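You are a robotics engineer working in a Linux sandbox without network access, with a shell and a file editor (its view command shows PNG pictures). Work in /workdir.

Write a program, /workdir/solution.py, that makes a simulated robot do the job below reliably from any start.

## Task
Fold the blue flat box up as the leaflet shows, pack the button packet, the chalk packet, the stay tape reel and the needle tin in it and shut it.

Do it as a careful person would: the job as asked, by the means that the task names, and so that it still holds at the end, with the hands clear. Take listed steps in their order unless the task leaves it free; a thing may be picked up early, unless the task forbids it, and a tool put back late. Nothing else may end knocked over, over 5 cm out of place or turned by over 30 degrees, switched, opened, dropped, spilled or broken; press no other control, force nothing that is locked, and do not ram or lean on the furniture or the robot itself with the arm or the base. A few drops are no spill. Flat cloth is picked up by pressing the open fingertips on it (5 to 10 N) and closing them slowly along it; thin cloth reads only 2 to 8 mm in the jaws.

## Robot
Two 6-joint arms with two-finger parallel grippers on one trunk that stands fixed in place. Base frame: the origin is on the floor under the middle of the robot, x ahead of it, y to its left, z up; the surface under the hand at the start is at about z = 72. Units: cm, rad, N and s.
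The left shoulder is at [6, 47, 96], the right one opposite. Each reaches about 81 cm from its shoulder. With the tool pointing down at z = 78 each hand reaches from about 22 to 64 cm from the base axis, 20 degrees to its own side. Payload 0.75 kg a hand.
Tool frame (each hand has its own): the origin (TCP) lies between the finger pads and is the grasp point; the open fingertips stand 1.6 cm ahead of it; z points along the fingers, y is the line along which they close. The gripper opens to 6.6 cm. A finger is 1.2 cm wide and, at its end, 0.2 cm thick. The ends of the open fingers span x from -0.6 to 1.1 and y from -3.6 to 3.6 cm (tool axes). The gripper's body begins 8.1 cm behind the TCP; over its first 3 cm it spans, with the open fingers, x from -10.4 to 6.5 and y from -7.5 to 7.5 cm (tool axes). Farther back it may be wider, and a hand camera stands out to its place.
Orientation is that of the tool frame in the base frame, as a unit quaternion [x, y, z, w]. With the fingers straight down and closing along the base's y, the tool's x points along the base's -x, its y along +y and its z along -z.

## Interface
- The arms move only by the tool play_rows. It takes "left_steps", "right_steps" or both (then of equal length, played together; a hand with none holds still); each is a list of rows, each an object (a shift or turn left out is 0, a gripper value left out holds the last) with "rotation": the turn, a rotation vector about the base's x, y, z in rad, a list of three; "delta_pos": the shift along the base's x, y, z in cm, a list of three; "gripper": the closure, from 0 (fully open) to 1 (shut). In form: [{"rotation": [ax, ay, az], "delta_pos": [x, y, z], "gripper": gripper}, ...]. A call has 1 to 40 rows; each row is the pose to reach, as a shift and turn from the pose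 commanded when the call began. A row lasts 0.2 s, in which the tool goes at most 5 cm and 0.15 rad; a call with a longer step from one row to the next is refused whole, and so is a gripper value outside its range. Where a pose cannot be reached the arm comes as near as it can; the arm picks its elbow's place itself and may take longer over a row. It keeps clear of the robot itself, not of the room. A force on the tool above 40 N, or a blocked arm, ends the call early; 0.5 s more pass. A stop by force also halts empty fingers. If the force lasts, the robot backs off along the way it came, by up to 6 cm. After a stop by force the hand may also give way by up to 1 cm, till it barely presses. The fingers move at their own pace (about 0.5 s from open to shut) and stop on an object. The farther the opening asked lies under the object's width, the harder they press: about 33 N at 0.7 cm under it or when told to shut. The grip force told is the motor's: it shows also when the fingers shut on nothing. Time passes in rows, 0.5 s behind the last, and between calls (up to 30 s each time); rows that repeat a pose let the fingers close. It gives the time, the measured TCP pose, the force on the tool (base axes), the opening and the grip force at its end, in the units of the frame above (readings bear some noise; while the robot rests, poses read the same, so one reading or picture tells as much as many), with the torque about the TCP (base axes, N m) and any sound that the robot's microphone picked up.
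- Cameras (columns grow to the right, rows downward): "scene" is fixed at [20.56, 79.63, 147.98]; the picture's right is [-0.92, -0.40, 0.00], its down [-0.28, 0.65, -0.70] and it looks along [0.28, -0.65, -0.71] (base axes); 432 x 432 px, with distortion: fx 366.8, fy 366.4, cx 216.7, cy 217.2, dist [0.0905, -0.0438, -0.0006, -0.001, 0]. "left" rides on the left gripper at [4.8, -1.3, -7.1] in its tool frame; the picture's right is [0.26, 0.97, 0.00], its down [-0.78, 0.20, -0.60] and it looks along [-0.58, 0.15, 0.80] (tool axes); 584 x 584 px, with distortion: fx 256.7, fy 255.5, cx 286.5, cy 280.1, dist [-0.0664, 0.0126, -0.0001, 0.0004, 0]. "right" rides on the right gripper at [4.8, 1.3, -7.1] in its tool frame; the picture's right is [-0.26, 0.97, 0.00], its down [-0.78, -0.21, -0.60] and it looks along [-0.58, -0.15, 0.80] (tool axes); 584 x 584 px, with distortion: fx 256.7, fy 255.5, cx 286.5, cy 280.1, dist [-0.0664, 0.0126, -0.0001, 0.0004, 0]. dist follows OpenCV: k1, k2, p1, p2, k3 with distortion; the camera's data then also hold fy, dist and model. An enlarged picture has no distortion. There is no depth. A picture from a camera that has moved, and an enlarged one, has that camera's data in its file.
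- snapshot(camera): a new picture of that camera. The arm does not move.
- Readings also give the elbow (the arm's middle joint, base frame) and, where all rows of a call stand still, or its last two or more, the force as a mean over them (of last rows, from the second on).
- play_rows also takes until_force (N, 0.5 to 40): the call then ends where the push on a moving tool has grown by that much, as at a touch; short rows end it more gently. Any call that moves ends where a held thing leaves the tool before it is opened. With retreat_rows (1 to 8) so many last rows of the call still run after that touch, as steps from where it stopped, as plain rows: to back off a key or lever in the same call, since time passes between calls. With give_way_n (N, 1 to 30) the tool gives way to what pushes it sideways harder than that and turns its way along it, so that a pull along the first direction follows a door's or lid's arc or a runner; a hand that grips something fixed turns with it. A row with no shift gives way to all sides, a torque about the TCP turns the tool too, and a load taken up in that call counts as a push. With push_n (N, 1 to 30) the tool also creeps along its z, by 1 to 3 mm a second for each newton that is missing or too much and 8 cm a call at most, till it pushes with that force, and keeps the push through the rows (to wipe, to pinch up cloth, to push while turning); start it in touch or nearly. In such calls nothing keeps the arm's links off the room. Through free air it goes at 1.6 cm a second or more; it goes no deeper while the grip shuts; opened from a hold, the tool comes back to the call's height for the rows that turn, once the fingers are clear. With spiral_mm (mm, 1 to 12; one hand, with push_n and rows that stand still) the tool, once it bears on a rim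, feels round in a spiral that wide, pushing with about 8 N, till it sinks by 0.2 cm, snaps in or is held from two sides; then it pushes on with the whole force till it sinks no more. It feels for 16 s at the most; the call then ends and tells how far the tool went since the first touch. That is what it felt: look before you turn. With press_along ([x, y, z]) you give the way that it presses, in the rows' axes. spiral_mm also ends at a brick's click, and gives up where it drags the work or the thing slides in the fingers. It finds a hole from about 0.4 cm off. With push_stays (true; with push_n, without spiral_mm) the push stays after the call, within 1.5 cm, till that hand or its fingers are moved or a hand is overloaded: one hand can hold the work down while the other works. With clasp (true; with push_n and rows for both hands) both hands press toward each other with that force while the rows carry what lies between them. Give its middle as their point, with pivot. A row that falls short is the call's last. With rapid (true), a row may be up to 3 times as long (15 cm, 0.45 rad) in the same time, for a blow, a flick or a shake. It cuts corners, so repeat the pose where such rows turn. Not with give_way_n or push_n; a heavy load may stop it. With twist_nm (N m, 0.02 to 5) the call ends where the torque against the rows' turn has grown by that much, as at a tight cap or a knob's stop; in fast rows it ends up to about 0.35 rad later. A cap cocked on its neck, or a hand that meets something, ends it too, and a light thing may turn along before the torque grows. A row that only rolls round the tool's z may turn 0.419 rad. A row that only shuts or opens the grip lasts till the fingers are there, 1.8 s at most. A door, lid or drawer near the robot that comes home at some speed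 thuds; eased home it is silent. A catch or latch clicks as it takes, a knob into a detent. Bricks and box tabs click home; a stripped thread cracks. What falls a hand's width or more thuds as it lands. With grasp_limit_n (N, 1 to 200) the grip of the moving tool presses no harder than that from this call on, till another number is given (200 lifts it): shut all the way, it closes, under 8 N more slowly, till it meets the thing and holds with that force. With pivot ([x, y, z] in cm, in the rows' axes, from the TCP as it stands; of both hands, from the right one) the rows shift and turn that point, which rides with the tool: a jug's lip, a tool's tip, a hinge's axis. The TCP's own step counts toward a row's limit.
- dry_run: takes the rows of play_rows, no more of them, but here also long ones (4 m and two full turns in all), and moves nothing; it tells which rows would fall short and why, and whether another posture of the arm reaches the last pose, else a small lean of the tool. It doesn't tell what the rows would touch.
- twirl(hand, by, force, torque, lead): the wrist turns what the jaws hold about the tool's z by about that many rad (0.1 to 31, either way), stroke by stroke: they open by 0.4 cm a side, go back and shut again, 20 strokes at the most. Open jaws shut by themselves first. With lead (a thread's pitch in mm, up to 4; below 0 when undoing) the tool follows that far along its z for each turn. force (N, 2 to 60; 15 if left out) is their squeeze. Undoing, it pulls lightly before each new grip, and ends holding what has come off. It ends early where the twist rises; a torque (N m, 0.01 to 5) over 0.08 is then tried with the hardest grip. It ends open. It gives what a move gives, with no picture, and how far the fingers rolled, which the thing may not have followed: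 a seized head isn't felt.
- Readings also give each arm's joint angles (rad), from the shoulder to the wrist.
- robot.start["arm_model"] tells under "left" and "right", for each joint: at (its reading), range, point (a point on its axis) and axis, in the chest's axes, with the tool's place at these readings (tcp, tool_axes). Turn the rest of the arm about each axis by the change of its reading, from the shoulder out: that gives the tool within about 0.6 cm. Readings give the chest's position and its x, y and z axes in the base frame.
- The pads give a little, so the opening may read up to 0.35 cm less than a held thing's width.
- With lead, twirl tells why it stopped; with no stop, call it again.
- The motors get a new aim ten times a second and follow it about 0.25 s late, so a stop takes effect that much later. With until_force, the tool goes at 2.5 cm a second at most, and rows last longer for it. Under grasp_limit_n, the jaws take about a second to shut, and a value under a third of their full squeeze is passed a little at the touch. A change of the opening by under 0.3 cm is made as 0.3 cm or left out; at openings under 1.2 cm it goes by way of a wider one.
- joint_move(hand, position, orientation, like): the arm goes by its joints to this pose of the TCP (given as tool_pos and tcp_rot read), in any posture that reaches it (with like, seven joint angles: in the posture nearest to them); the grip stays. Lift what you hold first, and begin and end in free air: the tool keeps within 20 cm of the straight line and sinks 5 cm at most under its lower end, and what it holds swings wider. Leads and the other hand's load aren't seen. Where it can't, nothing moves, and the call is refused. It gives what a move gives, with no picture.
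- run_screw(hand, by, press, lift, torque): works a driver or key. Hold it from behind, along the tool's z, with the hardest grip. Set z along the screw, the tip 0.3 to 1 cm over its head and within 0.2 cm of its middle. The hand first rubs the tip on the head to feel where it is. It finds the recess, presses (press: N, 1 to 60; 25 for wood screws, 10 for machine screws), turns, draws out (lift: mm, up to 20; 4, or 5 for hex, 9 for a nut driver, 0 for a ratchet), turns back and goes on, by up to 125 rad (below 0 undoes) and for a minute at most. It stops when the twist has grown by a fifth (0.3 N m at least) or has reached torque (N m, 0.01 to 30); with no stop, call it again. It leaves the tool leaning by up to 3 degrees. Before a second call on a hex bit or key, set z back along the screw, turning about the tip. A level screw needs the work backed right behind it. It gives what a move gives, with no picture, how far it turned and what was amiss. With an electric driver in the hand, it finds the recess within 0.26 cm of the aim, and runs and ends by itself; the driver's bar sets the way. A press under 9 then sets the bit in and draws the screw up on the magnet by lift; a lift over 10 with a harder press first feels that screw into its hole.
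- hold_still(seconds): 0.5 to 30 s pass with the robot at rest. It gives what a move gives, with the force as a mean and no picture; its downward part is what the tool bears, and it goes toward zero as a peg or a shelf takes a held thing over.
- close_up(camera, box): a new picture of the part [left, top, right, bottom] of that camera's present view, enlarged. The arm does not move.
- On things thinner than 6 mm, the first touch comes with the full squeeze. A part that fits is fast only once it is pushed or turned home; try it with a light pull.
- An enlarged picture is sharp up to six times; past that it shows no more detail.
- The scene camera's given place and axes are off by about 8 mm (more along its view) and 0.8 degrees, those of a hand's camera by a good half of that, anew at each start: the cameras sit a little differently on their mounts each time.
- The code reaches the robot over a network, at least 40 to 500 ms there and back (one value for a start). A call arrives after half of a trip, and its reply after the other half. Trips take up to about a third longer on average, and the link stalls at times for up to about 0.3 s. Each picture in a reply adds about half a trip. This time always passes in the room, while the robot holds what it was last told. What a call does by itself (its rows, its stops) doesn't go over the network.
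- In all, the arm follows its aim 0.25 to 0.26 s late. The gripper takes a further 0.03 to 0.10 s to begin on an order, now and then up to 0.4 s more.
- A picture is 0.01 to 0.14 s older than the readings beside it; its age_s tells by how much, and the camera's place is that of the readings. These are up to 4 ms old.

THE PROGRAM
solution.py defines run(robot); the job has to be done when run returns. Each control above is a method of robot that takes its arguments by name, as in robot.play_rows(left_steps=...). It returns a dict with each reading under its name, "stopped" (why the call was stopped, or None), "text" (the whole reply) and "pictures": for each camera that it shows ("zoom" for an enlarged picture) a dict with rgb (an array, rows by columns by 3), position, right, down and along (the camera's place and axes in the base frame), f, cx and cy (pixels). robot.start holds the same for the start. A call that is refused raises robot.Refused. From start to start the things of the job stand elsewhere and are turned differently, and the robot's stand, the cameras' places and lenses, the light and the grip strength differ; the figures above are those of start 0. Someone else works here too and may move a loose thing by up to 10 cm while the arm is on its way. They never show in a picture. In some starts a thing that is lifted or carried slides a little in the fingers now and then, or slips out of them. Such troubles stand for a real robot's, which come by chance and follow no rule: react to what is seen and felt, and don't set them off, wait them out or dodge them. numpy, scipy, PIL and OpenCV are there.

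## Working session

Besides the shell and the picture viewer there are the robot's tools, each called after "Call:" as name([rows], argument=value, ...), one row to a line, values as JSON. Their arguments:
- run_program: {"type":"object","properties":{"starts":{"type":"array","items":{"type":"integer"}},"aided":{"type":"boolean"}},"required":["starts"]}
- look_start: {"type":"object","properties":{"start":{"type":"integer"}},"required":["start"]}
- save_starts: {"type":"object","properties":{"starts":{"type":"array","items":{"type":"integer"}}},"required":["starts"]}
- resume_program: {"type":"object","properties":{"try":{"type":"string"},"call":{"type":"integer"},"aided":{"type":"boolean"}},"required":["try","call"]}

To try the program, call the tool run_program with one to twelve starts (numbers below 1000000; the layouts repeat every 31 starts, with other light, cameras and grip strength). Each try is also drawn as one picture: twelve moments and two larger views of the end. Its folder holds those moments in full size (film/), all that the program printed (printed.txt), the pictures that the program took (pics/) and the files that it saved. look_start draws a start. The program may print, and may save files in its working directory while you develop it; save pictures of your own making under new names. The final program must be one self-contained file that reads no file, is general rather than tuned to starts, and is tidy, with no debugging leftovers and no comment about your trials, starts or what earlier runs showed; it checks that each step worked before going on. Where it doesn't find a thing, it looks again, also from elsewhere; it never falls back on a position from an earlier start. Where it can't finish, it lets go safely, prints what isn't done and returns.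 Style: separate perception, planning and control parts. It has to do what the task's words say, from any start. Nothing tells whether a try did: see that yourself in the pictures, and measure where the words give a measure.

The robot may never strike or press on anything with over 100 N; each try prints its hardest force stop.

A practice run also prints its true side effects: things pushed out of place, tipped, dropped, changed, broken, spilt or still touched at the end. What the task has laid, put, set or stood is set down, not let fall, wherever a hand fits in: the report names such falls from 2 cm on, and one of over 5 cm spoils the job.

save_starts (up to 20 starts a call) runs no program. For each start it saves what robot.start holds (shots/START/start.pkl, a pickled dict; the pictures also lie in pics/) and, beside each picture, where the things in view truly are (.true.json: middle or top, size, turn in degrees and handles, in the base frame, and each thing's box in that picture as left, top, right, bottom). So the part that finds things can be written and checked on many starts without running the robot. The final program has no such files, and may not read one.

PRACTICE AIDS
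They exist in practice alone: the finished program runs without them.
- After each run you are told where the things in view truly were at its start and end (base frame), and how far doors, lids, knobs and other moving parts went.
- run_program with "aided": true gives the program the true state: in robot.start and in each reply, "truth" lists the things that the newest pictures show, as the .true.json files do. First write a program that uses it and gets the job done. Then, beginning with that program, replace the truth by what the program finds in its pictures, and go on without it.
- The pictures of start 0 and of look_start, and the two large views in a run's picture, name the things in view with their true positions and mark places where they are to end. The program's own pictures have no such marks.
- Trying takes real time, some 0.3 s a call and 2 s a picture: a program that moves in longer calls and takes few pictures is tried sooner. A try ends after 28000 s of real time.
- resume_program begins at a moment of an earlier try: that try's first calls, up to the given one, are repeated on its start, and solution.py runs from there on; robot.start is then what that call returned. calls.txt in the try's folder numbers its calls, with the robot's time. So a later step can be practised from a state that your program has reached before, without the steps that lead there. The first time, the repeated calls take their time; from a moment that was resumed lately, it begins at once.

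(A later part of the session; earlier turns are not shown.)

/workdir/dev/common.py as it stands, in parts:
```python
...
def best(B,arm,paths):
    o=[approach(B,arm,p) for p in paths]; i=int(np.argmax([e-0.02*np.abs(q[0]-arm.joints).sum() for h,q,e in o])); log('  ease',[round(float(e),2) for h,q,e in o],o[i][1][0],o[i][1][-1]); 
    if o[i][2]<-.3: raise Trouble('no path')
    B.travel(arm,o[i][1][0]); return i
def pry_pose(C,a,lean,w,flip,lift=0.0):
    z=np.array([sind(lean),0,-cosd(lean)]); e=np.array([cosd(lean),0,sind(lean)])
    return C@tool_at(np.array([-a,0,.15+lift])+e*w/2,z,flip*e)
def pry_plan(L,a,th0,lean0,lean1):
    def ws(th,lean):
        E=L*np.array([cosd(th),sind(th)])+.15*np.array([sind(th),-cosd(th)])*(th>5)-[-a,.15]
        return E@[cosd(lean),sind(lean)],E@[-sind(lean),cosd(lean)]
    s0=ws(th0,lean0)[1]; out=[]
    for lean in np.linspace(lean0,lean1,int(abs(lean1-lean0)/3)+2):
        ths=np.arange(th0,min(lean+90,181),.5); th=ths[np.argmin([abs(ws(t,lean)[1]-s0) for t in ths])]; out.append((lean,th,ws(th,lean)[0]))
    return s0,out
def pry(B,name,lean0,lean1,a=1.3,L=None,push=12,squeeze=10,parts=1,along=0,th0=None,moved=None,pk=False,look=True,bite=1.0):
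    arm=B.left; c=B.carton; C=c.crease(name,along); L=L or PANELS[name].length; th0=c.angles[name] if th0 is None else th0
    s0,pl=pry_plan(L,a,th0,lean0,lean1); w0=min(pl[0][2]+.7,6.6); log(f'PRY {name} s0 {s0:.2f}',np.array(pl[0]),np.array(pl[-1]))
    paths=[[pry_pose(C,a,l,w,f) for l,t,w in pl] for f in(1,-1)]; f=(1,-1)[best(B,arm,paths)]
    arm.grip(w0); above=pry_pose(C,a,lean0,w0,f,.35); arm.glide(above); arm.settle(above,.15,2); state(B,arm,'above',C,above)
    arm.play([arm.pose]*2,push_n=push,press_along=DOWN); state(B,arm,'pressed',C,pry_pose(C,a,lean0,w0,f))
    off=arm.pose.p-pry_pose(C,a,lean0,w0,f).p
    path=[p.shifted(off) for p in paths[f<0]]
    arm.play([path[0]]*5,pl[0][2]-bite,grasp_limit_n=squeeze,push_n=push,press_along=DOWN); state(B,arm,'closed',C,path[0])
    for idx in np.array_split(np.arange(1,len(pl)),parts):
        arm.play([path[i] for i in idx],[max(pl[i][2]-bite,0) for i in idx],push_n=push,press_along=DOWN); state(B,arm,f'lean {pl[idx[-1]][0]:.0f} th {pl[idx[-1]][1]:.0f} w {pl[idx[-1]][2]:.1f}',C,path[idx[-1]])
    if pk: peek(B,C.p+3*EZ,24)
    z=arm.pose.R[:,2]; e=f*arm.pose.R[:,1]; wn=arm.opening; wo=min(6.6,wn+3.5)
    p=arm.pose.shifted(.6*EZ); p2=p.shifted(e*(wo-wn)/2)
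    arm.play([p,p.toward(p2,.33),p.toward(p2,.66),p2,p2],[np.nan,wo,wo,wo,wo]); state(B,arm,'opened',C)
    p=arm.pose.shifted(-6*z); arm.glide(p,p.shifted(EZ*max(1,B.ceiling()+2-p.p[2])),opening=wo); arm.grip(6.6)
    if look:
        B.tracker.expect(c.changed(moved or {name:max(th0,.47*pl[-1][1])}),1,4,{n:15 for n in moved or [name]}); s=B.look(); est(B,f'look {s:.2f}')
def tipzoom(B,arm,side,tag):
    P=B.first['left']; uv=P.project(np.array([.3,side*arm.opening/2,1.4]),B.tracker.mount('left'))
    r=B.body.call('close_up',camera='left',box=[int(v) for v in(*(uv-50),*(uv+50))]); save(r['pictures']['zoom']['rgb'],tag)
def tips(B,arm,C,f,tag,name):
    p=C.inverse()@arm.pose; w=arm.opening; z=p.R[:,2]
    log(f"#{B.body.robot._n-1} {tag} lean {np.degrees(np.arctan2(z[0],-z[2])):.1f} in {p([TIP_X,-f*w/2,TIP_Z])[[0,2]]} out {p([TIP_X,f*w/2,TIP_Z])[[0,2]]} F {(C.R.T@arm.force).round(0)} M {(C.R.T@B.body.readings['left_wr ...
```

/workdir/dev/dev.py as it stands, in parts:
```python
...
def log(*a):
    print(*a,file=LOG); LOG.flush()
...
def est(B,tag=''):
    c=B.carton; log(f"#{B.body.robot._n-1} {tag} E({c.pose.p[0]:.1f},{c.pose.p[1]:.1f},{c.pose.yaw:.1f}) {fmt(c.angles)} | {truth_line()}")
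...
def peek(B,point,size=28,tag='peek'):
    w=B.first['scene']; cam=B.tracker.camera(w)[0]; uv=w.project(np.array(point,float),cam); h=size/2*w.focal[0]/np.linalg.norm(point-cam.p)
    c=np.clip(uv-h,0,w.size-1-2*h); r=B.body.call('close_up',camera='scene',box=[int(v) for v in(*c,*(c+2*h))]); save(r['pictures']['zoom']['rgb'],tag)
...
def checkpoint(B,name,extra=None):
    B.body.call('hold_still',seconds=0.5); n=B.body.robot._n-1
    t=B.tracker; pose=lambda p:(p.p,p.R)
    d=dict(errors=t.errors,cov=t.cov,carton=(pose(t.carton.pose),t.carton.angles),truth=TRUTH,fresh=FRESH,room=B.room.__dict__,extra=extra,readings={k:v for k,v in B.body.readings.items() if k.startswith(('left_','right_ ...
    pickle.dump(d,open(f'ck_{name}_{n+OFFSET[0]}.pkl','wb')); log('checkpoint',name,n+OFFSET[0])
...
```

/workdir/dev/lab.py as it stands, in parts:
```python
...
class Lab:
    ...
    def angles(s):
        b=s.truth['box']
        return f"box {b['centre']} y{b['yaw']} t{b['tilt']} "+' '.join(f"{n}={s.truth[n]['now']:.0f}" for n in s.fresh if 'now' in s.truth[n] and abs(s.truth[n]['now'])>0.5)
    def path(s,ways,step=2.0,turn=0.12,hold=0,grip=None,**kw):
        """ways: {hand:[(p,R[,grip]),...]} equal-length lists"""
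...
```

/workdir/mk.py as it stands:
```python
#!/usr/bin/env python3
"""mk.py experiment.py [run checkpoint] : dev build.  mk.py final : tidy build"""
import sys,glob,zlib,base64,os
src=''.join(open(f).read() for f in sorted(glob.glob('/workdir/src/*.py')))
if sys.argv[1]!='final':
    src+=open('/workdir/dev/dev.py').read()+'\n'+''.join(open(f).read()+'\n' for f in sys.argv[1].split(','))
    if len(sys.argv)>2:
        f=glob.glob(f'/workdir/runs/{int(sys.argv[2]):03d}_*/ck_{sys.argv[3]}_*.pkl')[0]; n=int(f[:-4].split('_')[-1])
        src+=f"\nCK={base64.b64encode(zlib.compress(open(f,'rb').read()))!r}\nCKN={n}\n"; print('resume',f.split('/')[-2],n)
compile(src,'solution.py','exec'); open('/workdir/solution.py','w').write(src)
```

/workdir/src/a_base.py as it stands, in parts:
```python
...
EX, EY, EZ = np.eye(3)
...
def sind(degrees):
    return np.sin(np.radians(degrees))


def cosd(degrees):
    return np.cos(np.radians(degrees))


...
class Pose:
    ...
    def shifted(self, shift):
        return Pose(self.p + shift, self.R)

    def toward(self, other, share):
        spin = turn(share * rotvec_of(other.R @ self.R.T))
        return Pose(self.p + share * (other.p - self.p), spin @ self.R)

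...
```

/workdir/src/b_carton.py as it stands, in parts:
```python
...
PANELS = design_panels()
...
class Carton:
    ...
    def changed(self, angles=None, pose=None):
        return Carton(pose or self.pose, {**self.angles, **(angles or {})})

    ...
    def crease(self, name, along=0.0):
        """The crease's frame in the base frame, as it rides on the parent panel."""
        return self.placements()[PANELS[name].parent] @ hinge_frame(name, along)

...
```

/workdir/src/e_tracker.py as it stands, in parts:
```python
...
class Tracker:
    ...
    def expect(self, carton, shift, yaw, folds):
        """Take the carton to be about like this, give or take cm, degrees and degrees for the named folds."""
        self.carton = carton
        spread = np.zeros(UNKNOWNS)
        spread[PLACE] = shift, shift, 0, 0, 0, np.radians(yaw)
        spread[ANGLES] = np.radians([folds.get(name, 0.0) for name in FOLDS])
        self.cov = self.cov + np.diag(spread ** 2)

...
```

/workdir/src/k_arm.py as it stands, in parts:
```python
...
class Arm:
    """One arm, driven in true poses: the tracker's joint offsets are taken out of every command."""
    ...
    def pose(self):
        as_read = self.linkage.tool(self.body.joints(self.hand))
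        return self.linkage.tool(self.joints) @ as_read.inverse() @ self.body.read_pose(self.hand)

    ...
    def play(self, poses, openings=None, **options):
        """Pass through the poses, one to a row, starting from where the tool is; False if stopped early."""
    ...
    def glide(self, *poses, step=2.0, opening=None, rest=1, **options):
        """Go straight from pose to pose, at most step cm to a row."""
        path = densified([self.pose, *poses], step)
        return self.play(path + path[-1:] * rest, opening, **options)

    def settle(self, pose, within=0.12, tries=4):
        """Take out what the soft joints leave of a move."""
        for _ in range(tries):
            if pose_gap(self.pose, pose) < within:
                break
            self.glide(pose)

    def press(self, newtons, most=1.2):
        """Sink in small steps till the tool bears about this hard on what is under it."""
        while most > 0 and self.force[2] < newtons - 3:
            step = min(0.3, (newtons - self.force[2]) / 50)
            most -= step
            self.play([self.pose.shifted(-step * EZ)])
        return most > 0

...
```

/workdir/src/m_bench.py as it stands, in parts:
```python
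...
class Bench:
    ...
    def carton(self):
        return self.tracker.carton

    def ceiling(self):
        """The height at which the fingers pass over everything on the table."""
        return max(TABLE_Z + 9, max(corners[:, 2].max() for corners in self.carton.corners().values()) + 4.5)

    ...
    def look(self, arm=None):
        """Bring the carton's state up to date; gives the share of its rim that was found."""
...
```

View /workdir/tmp/s.png

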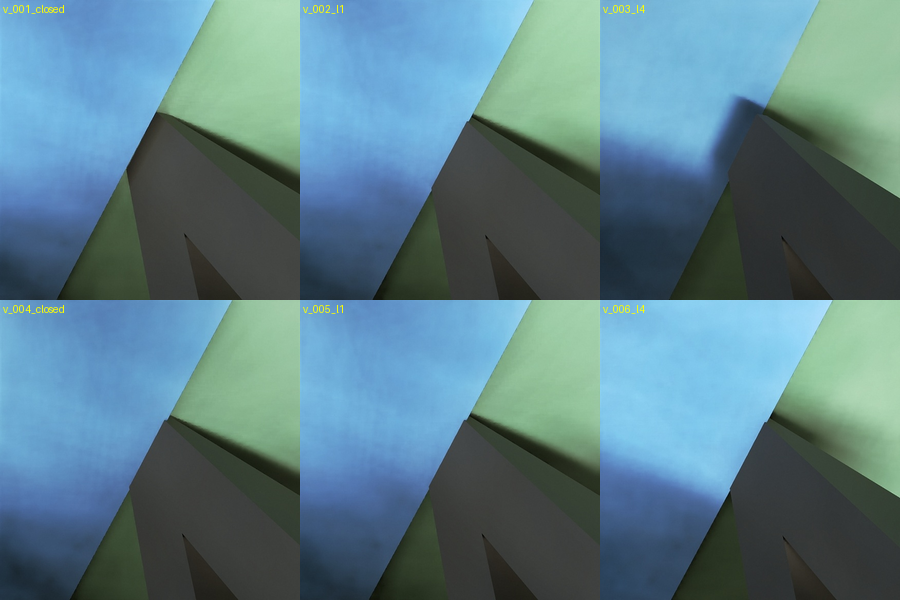

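```bash
cd /workdir
python3 - <<'E'
s=open('/workdir/dev/common.py').read()
i=s.index('def pry(B'); j=s.index('def tipzoom')
s=s[:i]+'''def pry(B,name,lean1,a=1.4,L=None,push=21,squeeze=13,parts=1,along=0,th0=None,moved=None,pk=False,look=True,upto=None,lean0=0.,C=None,fin=25):
    arm=B.left; c=B.carton; C=C or c.crease(name,along); L=L or PANELS[name].length; th0=c.angles[name] if th0 is None else th0
    flat=th0<6
    if flat: lean0=-2.3
    s0,pl=pry_plan(L,a,th0,lean0,lean1); log(f'PRY {name} s0 {s0:.2f}',np.array(pl[0]),np.array(pl[-1]))
    paths=[[pry_pose(C,a,l,w,f) for l,t,w in pl] for f in(1,-1)]; f=(1,-1)[best(B,arm,paths)]; path=paths[f<0]; w=pl[0][2]; out=C.R[:,0]
    T=lambda tag: tips(B,arm,C,f,tag,name)
    if flat:
        above=pry_pose(C,a-.5,-3.4,w,f,.5); arm.glide(above,opening=w); arm.settle(above,.15,2); T('above')
        low=above.shifted(-.55*EZ); seat=low.shifted(-1.0*out); off=-.4*out
        arm.play([low,low,low.toward(seat,.5),seat,seat]); T('seated')
    else:
        above=pry_pose(C,a,lean0,min(6.6,w+1.2),f,.4); arm.glide(above,opening=min(6.6,w+1.2)); arm.settle(above,.15,2); T('above')
        arm.play([above.toward(path[0].shifted(.2*EZ),k) for k in(.5,1,1)],w)
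    off=arm.pose.p-path[0].p; off[2]=0; path=[p.shifted(off) for p in path]
    arm.play([path[0].shifted(-.3*EZ)]*2); arm.press(push); T('pressed')
    arm.play([arm.pose]*5,arm.opening-1.2,grasp_limit_n=squeeze); T('closed')
    da=arm.opening-w; off=arm.pose.p-path[0].p; path=[p.shifted(off) for p in path]
    for idx in np.array_split(np.arange(1,len(pl)),parts):
        arm.play([path[i] for i in idx],[max(pl[i][2]+da-1.2,0) for i in idx]); T(f'th {pl[idx[-1]][1]:.0f} w {pl[idx[-1]][2]:.1f}')
    peak=pl[-1][1]
    if upto:
        E=L*np.array([cosd(upto),sind(upto)])+.15*np.array([sind(upto),-cosd(upto)])-[-a,.15]; w1=E@[cosd(lean1),sind(lean1)]; w0=arm.opening; e=f*arm.pose.R[:,1]; p=arm.pose
        for ws in np.array_split(np.linspace(w0,w1,9)[1:],2):
            arm.play([p.shifted(e*(x-w0)/2) for x in ws]+[p.shifted(e*(ws[-1]-w0)/2)]*2,np.maximum(np.r_[ws,ws[-1],ws[-1]]-.4,0),grasp_limit_n=fin); T(f'squeeze to {ws[-1]:.1f}')
        peak=upto
    if pk: peek(B,C.p+3*EZ,24)
    z=arm.pose.R[:,2]; e=f*arm.pose.R[:,1]; wn=arm.opening; wo=6.6
    p=arm.pose.shifted(.7*EZ); p2=p.shifted(e*(wo-wn)/2)
    arm.play([p.toward(p2,k) for k in(0,.33,.66,1,1)],wo,grasp_limit_n=200); T('opened')
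    p=arm.pose.shifted(-6*z); arm.glide(p,p.shifted(EZ*max(1,B.ceiling()+2-p.p[2])))
    if look:
        B.tracker.expect(c.changed(moved or {name:max(th0,.49*peak)}),1,4,{n:15 for n in moved or [name]}); s=B.look(); est(B,f'look {s:.2f}')
'''+s[j:]
open('/workdir/dev/common.py','w').write(s)
E
cat > dev/x.py <<'E'
DRAW=True
def experiment(B):
    pry(B,'left side',55,parts=4,pk=True)
    checkpoint(B,'ls1')
    if B.carton.angles['left side']<10: return
    pry(B,'left side',54,a=1.0,parts=3,pk=True,upto=137)
    checkpoint(B,'ls2')
E
./mk.py dev/common.py,dev/x.py 13 dragged
```

```text
resume 013_start19 30
```

Call:
resume_program(try="013_start19", call=30, aided=true)

```text
start 19: the program ran to its end; ended at 66 s after 18 calls; force stops 0; side effects: none; picture: runs/017_start19/film.png
truly, at the start (base frame, cm): blue flat box middle [36.4, 19.9, 72.1], turned -59.0 degrees; button packet middle [41.5, -10.7, 73.6], turned -169.0 degrees; blue flat box inside top [36.5, 20.0, 72.3], turned -59.0 degrees; chalk packet middle [34.7, -20.9, 73.6], turned -169.0 degrees; stay tape reel middle [33.0, -12.4, 73.6], turned -169.0 degrees; needle tin middle [43.2, -19.2, 73.6], turned -169.0 degrees; blue flat box right side middle [42.2, 10.0, 72.1], turned to 0.0 degrees (shut 90.0, open 0.0); blue flat box front wall middle [28.0, 14.9, 72.1], turned to -0.0 degrees (shut 90.0, open 0.0); blue flat box back wall middle [44.8, 24.9, 72.1], turned to -0.0 degrees (shut 90.0, open 0.0); blue flat box right back ear middle [50.6, 15.0, 72.1], turned to 0.0 degrees (shut 90.0, open 0.0); blue flat box right front ear middle [33.6, 4.9, 72.1], turned to -0.0 degrees (shut 90.0, open 0.0); blue flat box wall top middle [25.6, 13.5, 72.1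], turned to -0.0 degrees (shut 90.0, open 0.0); blue flat box left side middle [30.5, 29.8, 72.1], turned to 0.0 degrees (shut 90.0, open 0.0); blue flat box inner wall middle [23.4, 12.2, 72.1], turned to 0.0 degrees (shut 90.0, open 0.0); blue flat box left back ear middle [38.9, 34.7, 72.1], turned to 0.0 degrees (shut 90.0, open 0.0); blue flat box left front ear middle [21.9, 24.7, 72.1], turned to -0.0 degrees (shut 90.0, open 0.0)
truly, at the end (base frame, cm): blue flat box middle [38.3, 27.7, 72.2], turned -70.0 degrees; button packet middle [41.5, -10.7, 73.6], turned -169.0 degrees; blue flat box inside top [38.5, 27.8, 72.3], turned -70.0 degrees; chalk packet middle [34.7, -20.9, 73.6], turned -169.0 degrees; stay tape reel middle [33.0, -12.4, 73.6], turned -169.0 degrees; needle tin middle [43.2, -19.2, 73.6], turned -169.0 degrees; blue flat box left back ear middle [43.6, 41.8, 72.4], turned to 0.1 degrees (shut 90.0, open 0.0); blue flat box left side middle [34.5, 38.5, 72.4], turned to 4.9 degrees (shut 90.0, open 0.0); blue flat box back wall middle [47.6, 31.0, 72.1], turned to -0.0 degrees (shut 90.0, open 0.0); blue flat box left lid wing middle [53.0, 44.1, 72.2], turned to 0.0 degrees (shut 90.0, open 0.0); blue flat box lid middle [56.3, 34.1, 72.2], turned to 0.0 degrees (shut 90.0, open 0.0); blue flat box left front ear middle [25.1, 35.2, 72.4], turned to 0.0 degrees (shut 90.0, open 0.0); blue flat box front wall middle [29.1, 24.4, 72.2], turned to 0.1 degrees (shut 90.0, open 0.0); blue flat box right back ear middle [51.4, 20.1, 72.2], turned to 0.0 degrees (shut 90.0, open 0.0); blue flat box right side middle [42.2, 16.9, 72.2], turned to 0.0 degrees (shut 90.0, open 0.0); blue flat box wall top middle [26.6, 23.5, 72.2], turned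 to 0.0 degrees (shut 90.0, open 0.0)
truly, parts that move: blue flat box right side turns from 90 (shut) to 0 (open) degrees: 0 at the start, 0 to 0 on the way, 0 at the end; blue flat box front wall turns from 90 (shut) to 0 (open) degrees: -0 at the start, -0 to 0.1 on the way, 0.1 at the end; blue flat box back wall turns from 90 (shut) to 0 (open) degrees: -0 at the start, -0 to -0 on the way, -0 at the end; blue flat box right back ear turns from 90 (shut) to 0 (open) degrees: 0 at the start, 0 to 0 on the way, 0 at the end; blue flat box right front ear turns from 90 (shut) to 0 (open) degrees: -0 at the start, -0 to -0 on the way, 0 at the end; blue flat box wall top turns from 90 (shut) to 0 (open) degrees: -0 at the start, -0 to -0 on the way, 0 at the end; blue flat box left side turns from 90 (shut) to 0 (open) degrees: 0 at the start, 0 to 19.3 on the way, 4.9 at the end; blue flat box inner wall turns from 90 (shut) to 0 (open) degrees: 0 at the start, 0 to 0 on the way, 0 at the end
```

```bash
cd /workdir; ./sheet.py v_ -s 400 -c 4
```

```text
PRY left side s0 0.09 [-2.3  -0.03  6.1 ] [55.   72.97  5.2 ]
  ease [0.68, 0.7] [0.27 0.18 2.3  0.05 0.65 0.57] [ 0.65  0.86  1.64 -0.46  1.52  1.24]
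#4 above lean -3.0 in [-0.72  0.46] out [5.37 0.14] F [-0. -0. -2.] M 0.06 w 6.1 g 0 now 0.1 box [38.2, 27.9]
#5 seated lean -3.2 in [-1.39  0.24] out [ 4.72 -0.09] F [3. 3. 2.] M 0.03 w 6.12 g 0 now 0.1 box [38.2, 27.9]
#7 pressed lean -2.6 in [-1.4   0.18] out [ 4.69 -0.1 ] F [ 8.  7. 23.] M 0.63 w 6.1 g 0 now 0.1 box [38.2, 27.9]
#8 closed lean -2.7 in [-1.47  0.19] out [ 4.58 -0.1 ] F [ 7.  8. 23.] M 0.58 w 6.06 g 13 now 0.1 box [38.3, 27.8]
#9 th 20 w 6.0 lean 11.8 in [-1.47  0.22] out [4.36 1.43] F [ 5.  6. 19.] M 0.68 w 5.96 g 11 now 19.3 box [38.3, 27.8]
#10 th 38 w 5.8 lean 26.3 in [-1.13  0.27] out [3.1  2.36] F [2. 2. 8.] M 0.20 w 4.72 g 0 now 4.9 box [38.3, 27.8]
#11 th 56 w 5.5 lean 40.8 in [-0.9   0.34] out [2.41 3.2 ] F [3. 1. 4.] M 0.11 w 4.38 g 0 now 4.9 box [38.2, 27.9]
#12 th 73 w 5.2 lean 55.2 in [-1.03  0.44] out [1.3  3.79] F [5. 1. 2.] M 0.07 w 4.08 g 0 now 4.9 box [38.2, 27.9]
#14 opened lean 55.7 in [-1.27  0.51] out [2.45 5.96] F [-3. -2. -3.] M 0.10 w 6.6 g 0 now 4.9 box [38.3, 27.7]
#17 look 0.90 E(38.6,27.6,-70.4) LS=5 | T(38.3,27.7,-70) LS=5
checkpoint ls1 48
end #18 clock 66.0 real 34

/workdir/runs/017_start19 2
```

```bash
cd /workdir && ls && wc -l src/*.py dev/*.py
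```

```text
dev
mk.py
mk.sh
pics
runs
sheet.py
shots
solution.py
src
start0
tmp
  105 src/a_base.py
   98 src/b_carton.py
   91 src/c_robot.py
  165 src/d_vision.py
  121 src/e_tracker.py
  105 src/f_search.py
  107 src/h_reach.py
  112 src/k_arm.py
   85 src/m_bench.py
   58 dev/common.py
   71 dev/dev.py
   10 dev/e1.py
   17 dev/e2.py
   25 dev/e3.py
   26 dev/e4.py
   25 dev/e5.py
   20 dev/e6.py
   18 dev/kin.py
   96 dev/lab.py
   14 dev/off.py
    7 dev/x.py
   25 dev/x1.py
 1401 total
```

```bash
cd /workdir && cat src/a_base.py src/b_carton.py src/c_robot.py
```

```text
import copy

import cv2
import numpy as np
from scipy.spatial.transform import Rotation

# ---------------------------------------------------------------- geometry

EX, EY, EZ = np.eye(3)


def unit(v):
    v = np.asarray(v, float)
    return v / np.linalg.norm(v)


def turn(rotvec):
    return cv2.Rodrigues(np.asarray(rotvec, float))[0]


def turn_deg(axis, degrees):
    return turn(unit(axis) * np.radians(degrees))


def rotvec_of(matrix):
    return Rotation.from_matrix(matrix).as_rotvec()


def sind(degrees):
    return np.sin(np.radians(degrees))


def cosd(degrees):
    return np.cos(np.radians(degrees))


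def wrap_deg(degrees):
    return (degrees + 180.0) % 360.0 - 180.0


def axes_from(z, y):
    """The frame with this z whose y is as near as may be to the given one."""
    z = unit(z)
    y = unit(np.asarray(y, float) - z * np.dot(y, z))
    return np.column_stack([np.cross(y, z), y, z])


class Pose:
    """A rigid placement: position p and axes R."""

    def __init__(self, p=(0, 0, 0), R=None):
        self.p = np.array(p, float)
        self.R = np.eye(3) if R is None else np.array(R, float)

    def __matmul__(self, other):
        return Pose(self.p + self.R @ other.p, self.R @ other.R)

    def __call__(self, points):
        return np.asarray(points, float) @ self.R.T + self.p

    def inverse(self):
        return Pose(-self.R.T @ self.p, self.R.T)

    def shifted(self, shift):
        return Pose(self.p + shift, self.R)

    def toward(self, other, share):
        spin = turn(share * rotvec_of(other.R @ self.R.T))
        return Pose(self.p + share * (other.p - self.p), spin @ self.R)

    @property
    def yaw(self):
        return np.degrees(np.arctan2(self.R[1, 0], self.R[0, 0]))

    @staticmethod
    def about(point, rotvec):
        R = turn(rotvec)
        return Pose(point - R @ point, R)


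def anticlockwise(polygon):
    polygon = np.array(polygon, float)
    return polygon if cv2.contourArea(np.float32(polygon), True) > 0 else polygon[::-1]


def inside_polygon(points, polygon):
    """Which of the 2D points lie in the convex, counter-clockwise polygon, as depth inside it."""
    along = np.roll(polygon, -1, 0) - polygon
    inward = np.column_stack([-along[:, 1], along[:, 0]]) / np.linalg.norm(along, axis=1)[:, None]
    return (points @ inward.T - (polygon * inward).sum(1)).min(1)


def pose_gap(a, b):
    """Distance in cm, with a degree of turn counting as a millimetre."""
    return float(np.hypot(np.linalg.norm(a.p - b.p), 0.1 * np.degrees(np.linalg.norm(rotvec_of(a.R @ b.R.T)))))


def densified(poses, step):
    """The way through the poses, less the first, in steps of at most so many cm and a matching turn."""
    path = []
    for a, b in zip(poses, poses[1:]):
        angle = np.linalg.norm(rotvec_of(a.R @ b.R.T))
        count = int(max(np.linalg.norm(b.p - a.p) / step, angle / min(0.12, 0.12 * step))) + 1
        path += [a.toward(b, share) for share in np.arange(1, count + 1) / count]
    return path


# ---------------------------------------------------------------- the carton's design

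TABLE_Z = 72.0
CARD = 0.3


class Panel:
    """One stiff piece of the blank, in the blank's flat coordinates (x across, y toward the lid)."""

    def __init__(self, parent, hinge, out, outline):
        self.parent = parent
        self.hinge = np.array([*hinge, 0.0])
        self.out = np.array([*out, 0.0])
        self.axis = np.cross(self.out, EZ)
        self.outline = anticlockwise(outline)
        self.length = float((self.outline @ self.out[:2]).max() - self.hinge @ self.out)


def mirrored(points, sign):
    return [(sign * x, y) for x, y in points]


def both_halves(points):
    return list(points) + mirrored(points, -1)[::-1]


def design_panels():
    panels = {
        "floor": Panel(None, (0, 0), (0, 1), both_halves([(9.15, -7.4), (9.15, 7.4)])),
        "front wall": Panel("floor", (0, -7.4), (0, -1), both_halves([(9.2, -12.1), (9.2, -7.4)])),
        "wall top": Panel("front wall", (0, -12.1), (0, -1), both_halves([(8.8, -12.8), (8.8, -12.1)])),
        "inner wall": Panel("wall top", (0, -12.8), (0, -1), both_halves([(8.55, -17.27), (8.83, -12.8)])),
        "back wall": Panel("floor", (0, 7.4), (0, 1), both_halves([(9.15, 7.4), (9.15, 12.1)])),
        "lid": Panel("back wall", (0, 12.1), (0, 1), both_halves([(8.75, 12.1), (8.75, 25.85)])),
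        "lid flap": Panel("lid", (0, 25.85), (0, 1), both_halves([(8.2, 25.85), (7.15, 29.85)])),
    }
    for name, s in (("left", -1), ("right", 1)):
        panels[name + " side"] = Panel("floor", (s * 9.15, 0), (s, 0), mirrored(
            [(9.15, -7.05), (13.85, -7.05), (13.85, 7.05), (9.15, 7.05)], s))
        panels[name + " front ear"] = Panel(name + " side", (s * 11.55, -7.05), (0, -1), mirrored(
            [(9.45, -7.05), (9.45, -13.05), (12.7, -13.05), (13.7, -11.0), (13.7, -7.05)], s))
        panels[name + " back ear"] = Panel(name + " side", (s * 11.55, 7.05), (0, 1), mirrored(
            [(9.5, 7.05), (13.7, 7.05), (13.7, 10.5), (12.7, 12.45), (9.5, 12.45)], s))
        panels[name + " lid wing"] = Panel("lid", (s * 8.7, 19.0), (s, 0), mirrored(
            [(8.7, 12.7), (9.4, 12.8), (10.2, 13.3), (11.0, 14.2), (11.8, 15.4), (12.6, 17.0),
             (12.6, 23.7), (8.7, 25.2)], s))
    return panels


PANELS = design_panels()
FOLDS = [name for name in PANELS if name != "floor"]
TAB_SPAN = (3.2, 6.85)
SLOTS = [np.array(mirrored([(3.2, -6.95), (6.85, -6.95), (6.85, -6.5), (3.2, -6.5)], s)) for s in (-1, 1)]


def lineage(name):
    """The creases between the floor and this panel."""
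    return [] if name == "floor" else lineage(PANELS[name].parent) + [name]


def hinge_frame(name, along=0.0):
    """In flat coordinates: origin on the crease, x out over the panel, z out of its inner face."""
    panel = PANELS[name]
    return Pose(panel.hinge + along * panel.axis, np.column_stack([panel.out, -panel.axis, EZ]))


class Carton:
    """Where the carton is (pose of its floor's mid-plane) and how far each crease is folded."""

    def __init__(self, pose, angles=None):
        self.pose = pose
        self.angles = {name: 0.0 for name in FOLDS}
        self.angles.update(angles or {})

    @staticmethod
    def on_table(x, y, yaw, angles=None):
        return Carton(Pose([x, y, TABLE_Z + CARD / 2], turn_deg(EZ, yaw)), angles)

    def changed(self, angles=None, pose=None):
        return Carton(pose or self.pose, {**self.angles, **(angles or {})})

    def placements(self):
        """For each panel, the pose that takes its flat coordinates to the base frame."""
        placed = {"floor": self.pose}
        for name in FOLDS:
            panel = PANELS[name]
            placed[name] = placed[panel.parent] @ Pose.about(panel.hinge, panel.axis * np.radians(self.angles[name]))
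        return placed

    def crease(self, name, along=0.0):
        """The crease's frame in the base frame, as it rides on the parent panel."""
        return self.placements()[PANELS[name].parent] @ hinge_frame(name, along)

    def corners(self):
        placed = self.placements()
        return {name: placed[name](np.pad(PANELS[name].outline, ((0, 0), (0, 1)))) for name in PANELS}


# ---------------------------------------------------------------- the robot's design

JOINTS = [0, 1, 3, 4, 5, 6]
FULL_OPENING = 6.6
TIP_X, TIP_Z = 0.3, 1.6
FINGER_SECTIONS = [(TIP_Z, -0.2, 0.8, 0.2), (-2.5, -1.1, 1.9, 1.7), (-6.6, -1.8, 3.2, 3.3)]


def finger_corners(opening, side):
    """Corners of one wedge-shaped finger in the tool frame, from the tip back."""
    return np.array([[x, side * (opening / 2 + out), z] for z, low, high, thick in FINGER_SECTIONS
                     for x, out in ((high, 0), (low, 0), (low, thick), (high, thick))])


def spin(axis, angles):
    """Turns about the y (1) or z (2) axis for an array of angles."""
    a, b = (axis + 1) % 3, (axis + 2) % 3
    R = np.zeros(np.shape(angles) + (3, 3))
    R[..., axis, axis] = 1
    R[..., a, a] = R[..., b, b] = np.cos(angles)
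    R[..., b, a] = np.sin(angles)
    R[..., a, b] = -R[..., b, a]
    return R


class Linkage:
    """An arm with a swivel, two pitch joints and a roll-pitch-roll wrist."""

    def __init__(self, model, chest):
        points, at = np.array(model["point"])[JOINTS], np.array(model["at"])[JOINTS]
        self.low, self.high = np.array(model["range"])[JOINTS].T
        self.sense = np.sign(model["axis"][0][2])
        self.shoulder = points[1] + chest
        self.upper = (spin(2, self.sense * at[0]) @ spin(1, at[1])).T @ (points[2] - points[1]) * [1, 0, 1]
        self.fore = np.linalg.norm(points[4] - points[2])
        self.hand = np.linalg.norm(model["tcp"] - points[4])

    def chain(self, q):
        """The tool's pose, with a point on each joint's axis and that axis."""
        R, point, points, axes = np.eye(3), self.shoulder, [], []
        links = [0 * EZ, self.upper, self.fore * EZ, 0 * EZ, 0 * EZ, self.hand * EZ]
        for angle, axis, link in zip(q, self.sense * np.outer([1, 0, 0, 1, 0, 1], EZ) + np.outer(
                [0, 1, 1, 0, 1, 0], EY), links):
            points.append(point)
            axes.append(R @ axis)
            R = R @ turn(axis * angle)
            point = point + R @ link
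        return Pose(point, R), np.array(points), np.array(axes)

    def tool(self, q):
        return self.chain(q)[0]

    def solve(self, p, R):
        """Joint angles for arrays of poses (elbow up, wrist bent forward) and the spare reach in cm."""
        span = p - self.hand * R[..., 2] - self.shoulder
        far, upper = np.linalg.norm(span, axis=-1), np.linalg.norm(self.upper)
        bearing = np.arctan2(span[..., 1], span[..., 0])
        slope = np.arctan2(np.hypot(span[..., 0], span[..., 1]), span[..., 2])
        rise = np.arccos(np.clip((upper ** 2 + far ** 2 - self.fore ** 2) / (2 * upper * far), -1, 1))
        fall = np.arccos(np.clip((self.fore ** 2 + far ** 2 - upper ** 2) / (2 * self.fore * far), -1, 1))
        pitch = slope - rise - np.arctan2(self.upper[0], self.upper[2])
        M = np.swapaxes(spin(2, bearing) @ spin(1, slope + fall), -1, -2) @ R
        q = np.stack([self.sense * bearing, pitch, slope + fall - pitch,
                      self.sense * np.arctan2(M[..., 1, 2], M[..., 0, 2]),
                      np.arccos(np.clip(M[..., 2, 2], -1, 1)),
                      self.sense * np.arctan2(M[..., 2, 1], -M[..., 2, 0])], -1)
        return q, upper + self.fore - far

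    @staticmethod
    def flipped(q):
        """The other wrist posture for the same pose."""
        q = q * [1, 1, 1, 1, -1, 1] + [0, 0, 0, np.pi, 0, np.pi]
        return (q + np.pi) % (2 * np.pi) - np.pi

    def nearest(self, q, like):
        """Of the postures equal to q, the one nearest to like; rolls may come out past their limits."""
        options = [like + (option - like + np.pi) % (2 * np.pi) - np.pi for option in (q, self.flipped(q))]
        first = np.abs(options[0] - like).sum(-1) <= np.abs(options[1] - like).sum(-1)
        return np.where(first[..., None], *options)

    def track(self, p, R, start):
        """Joint angles along paths (second last axis of p), carried on from the start posture."""
        q, spare = self.solve(p, R)
        for step in range(q.shape[-2]):
            q[..., step, :] = start = self.nearest(q[..., step, :], start)
        return q, spare

    def slack(self, q):
        return np.minimum(q - self.low, self.high - q).min(-1)
```

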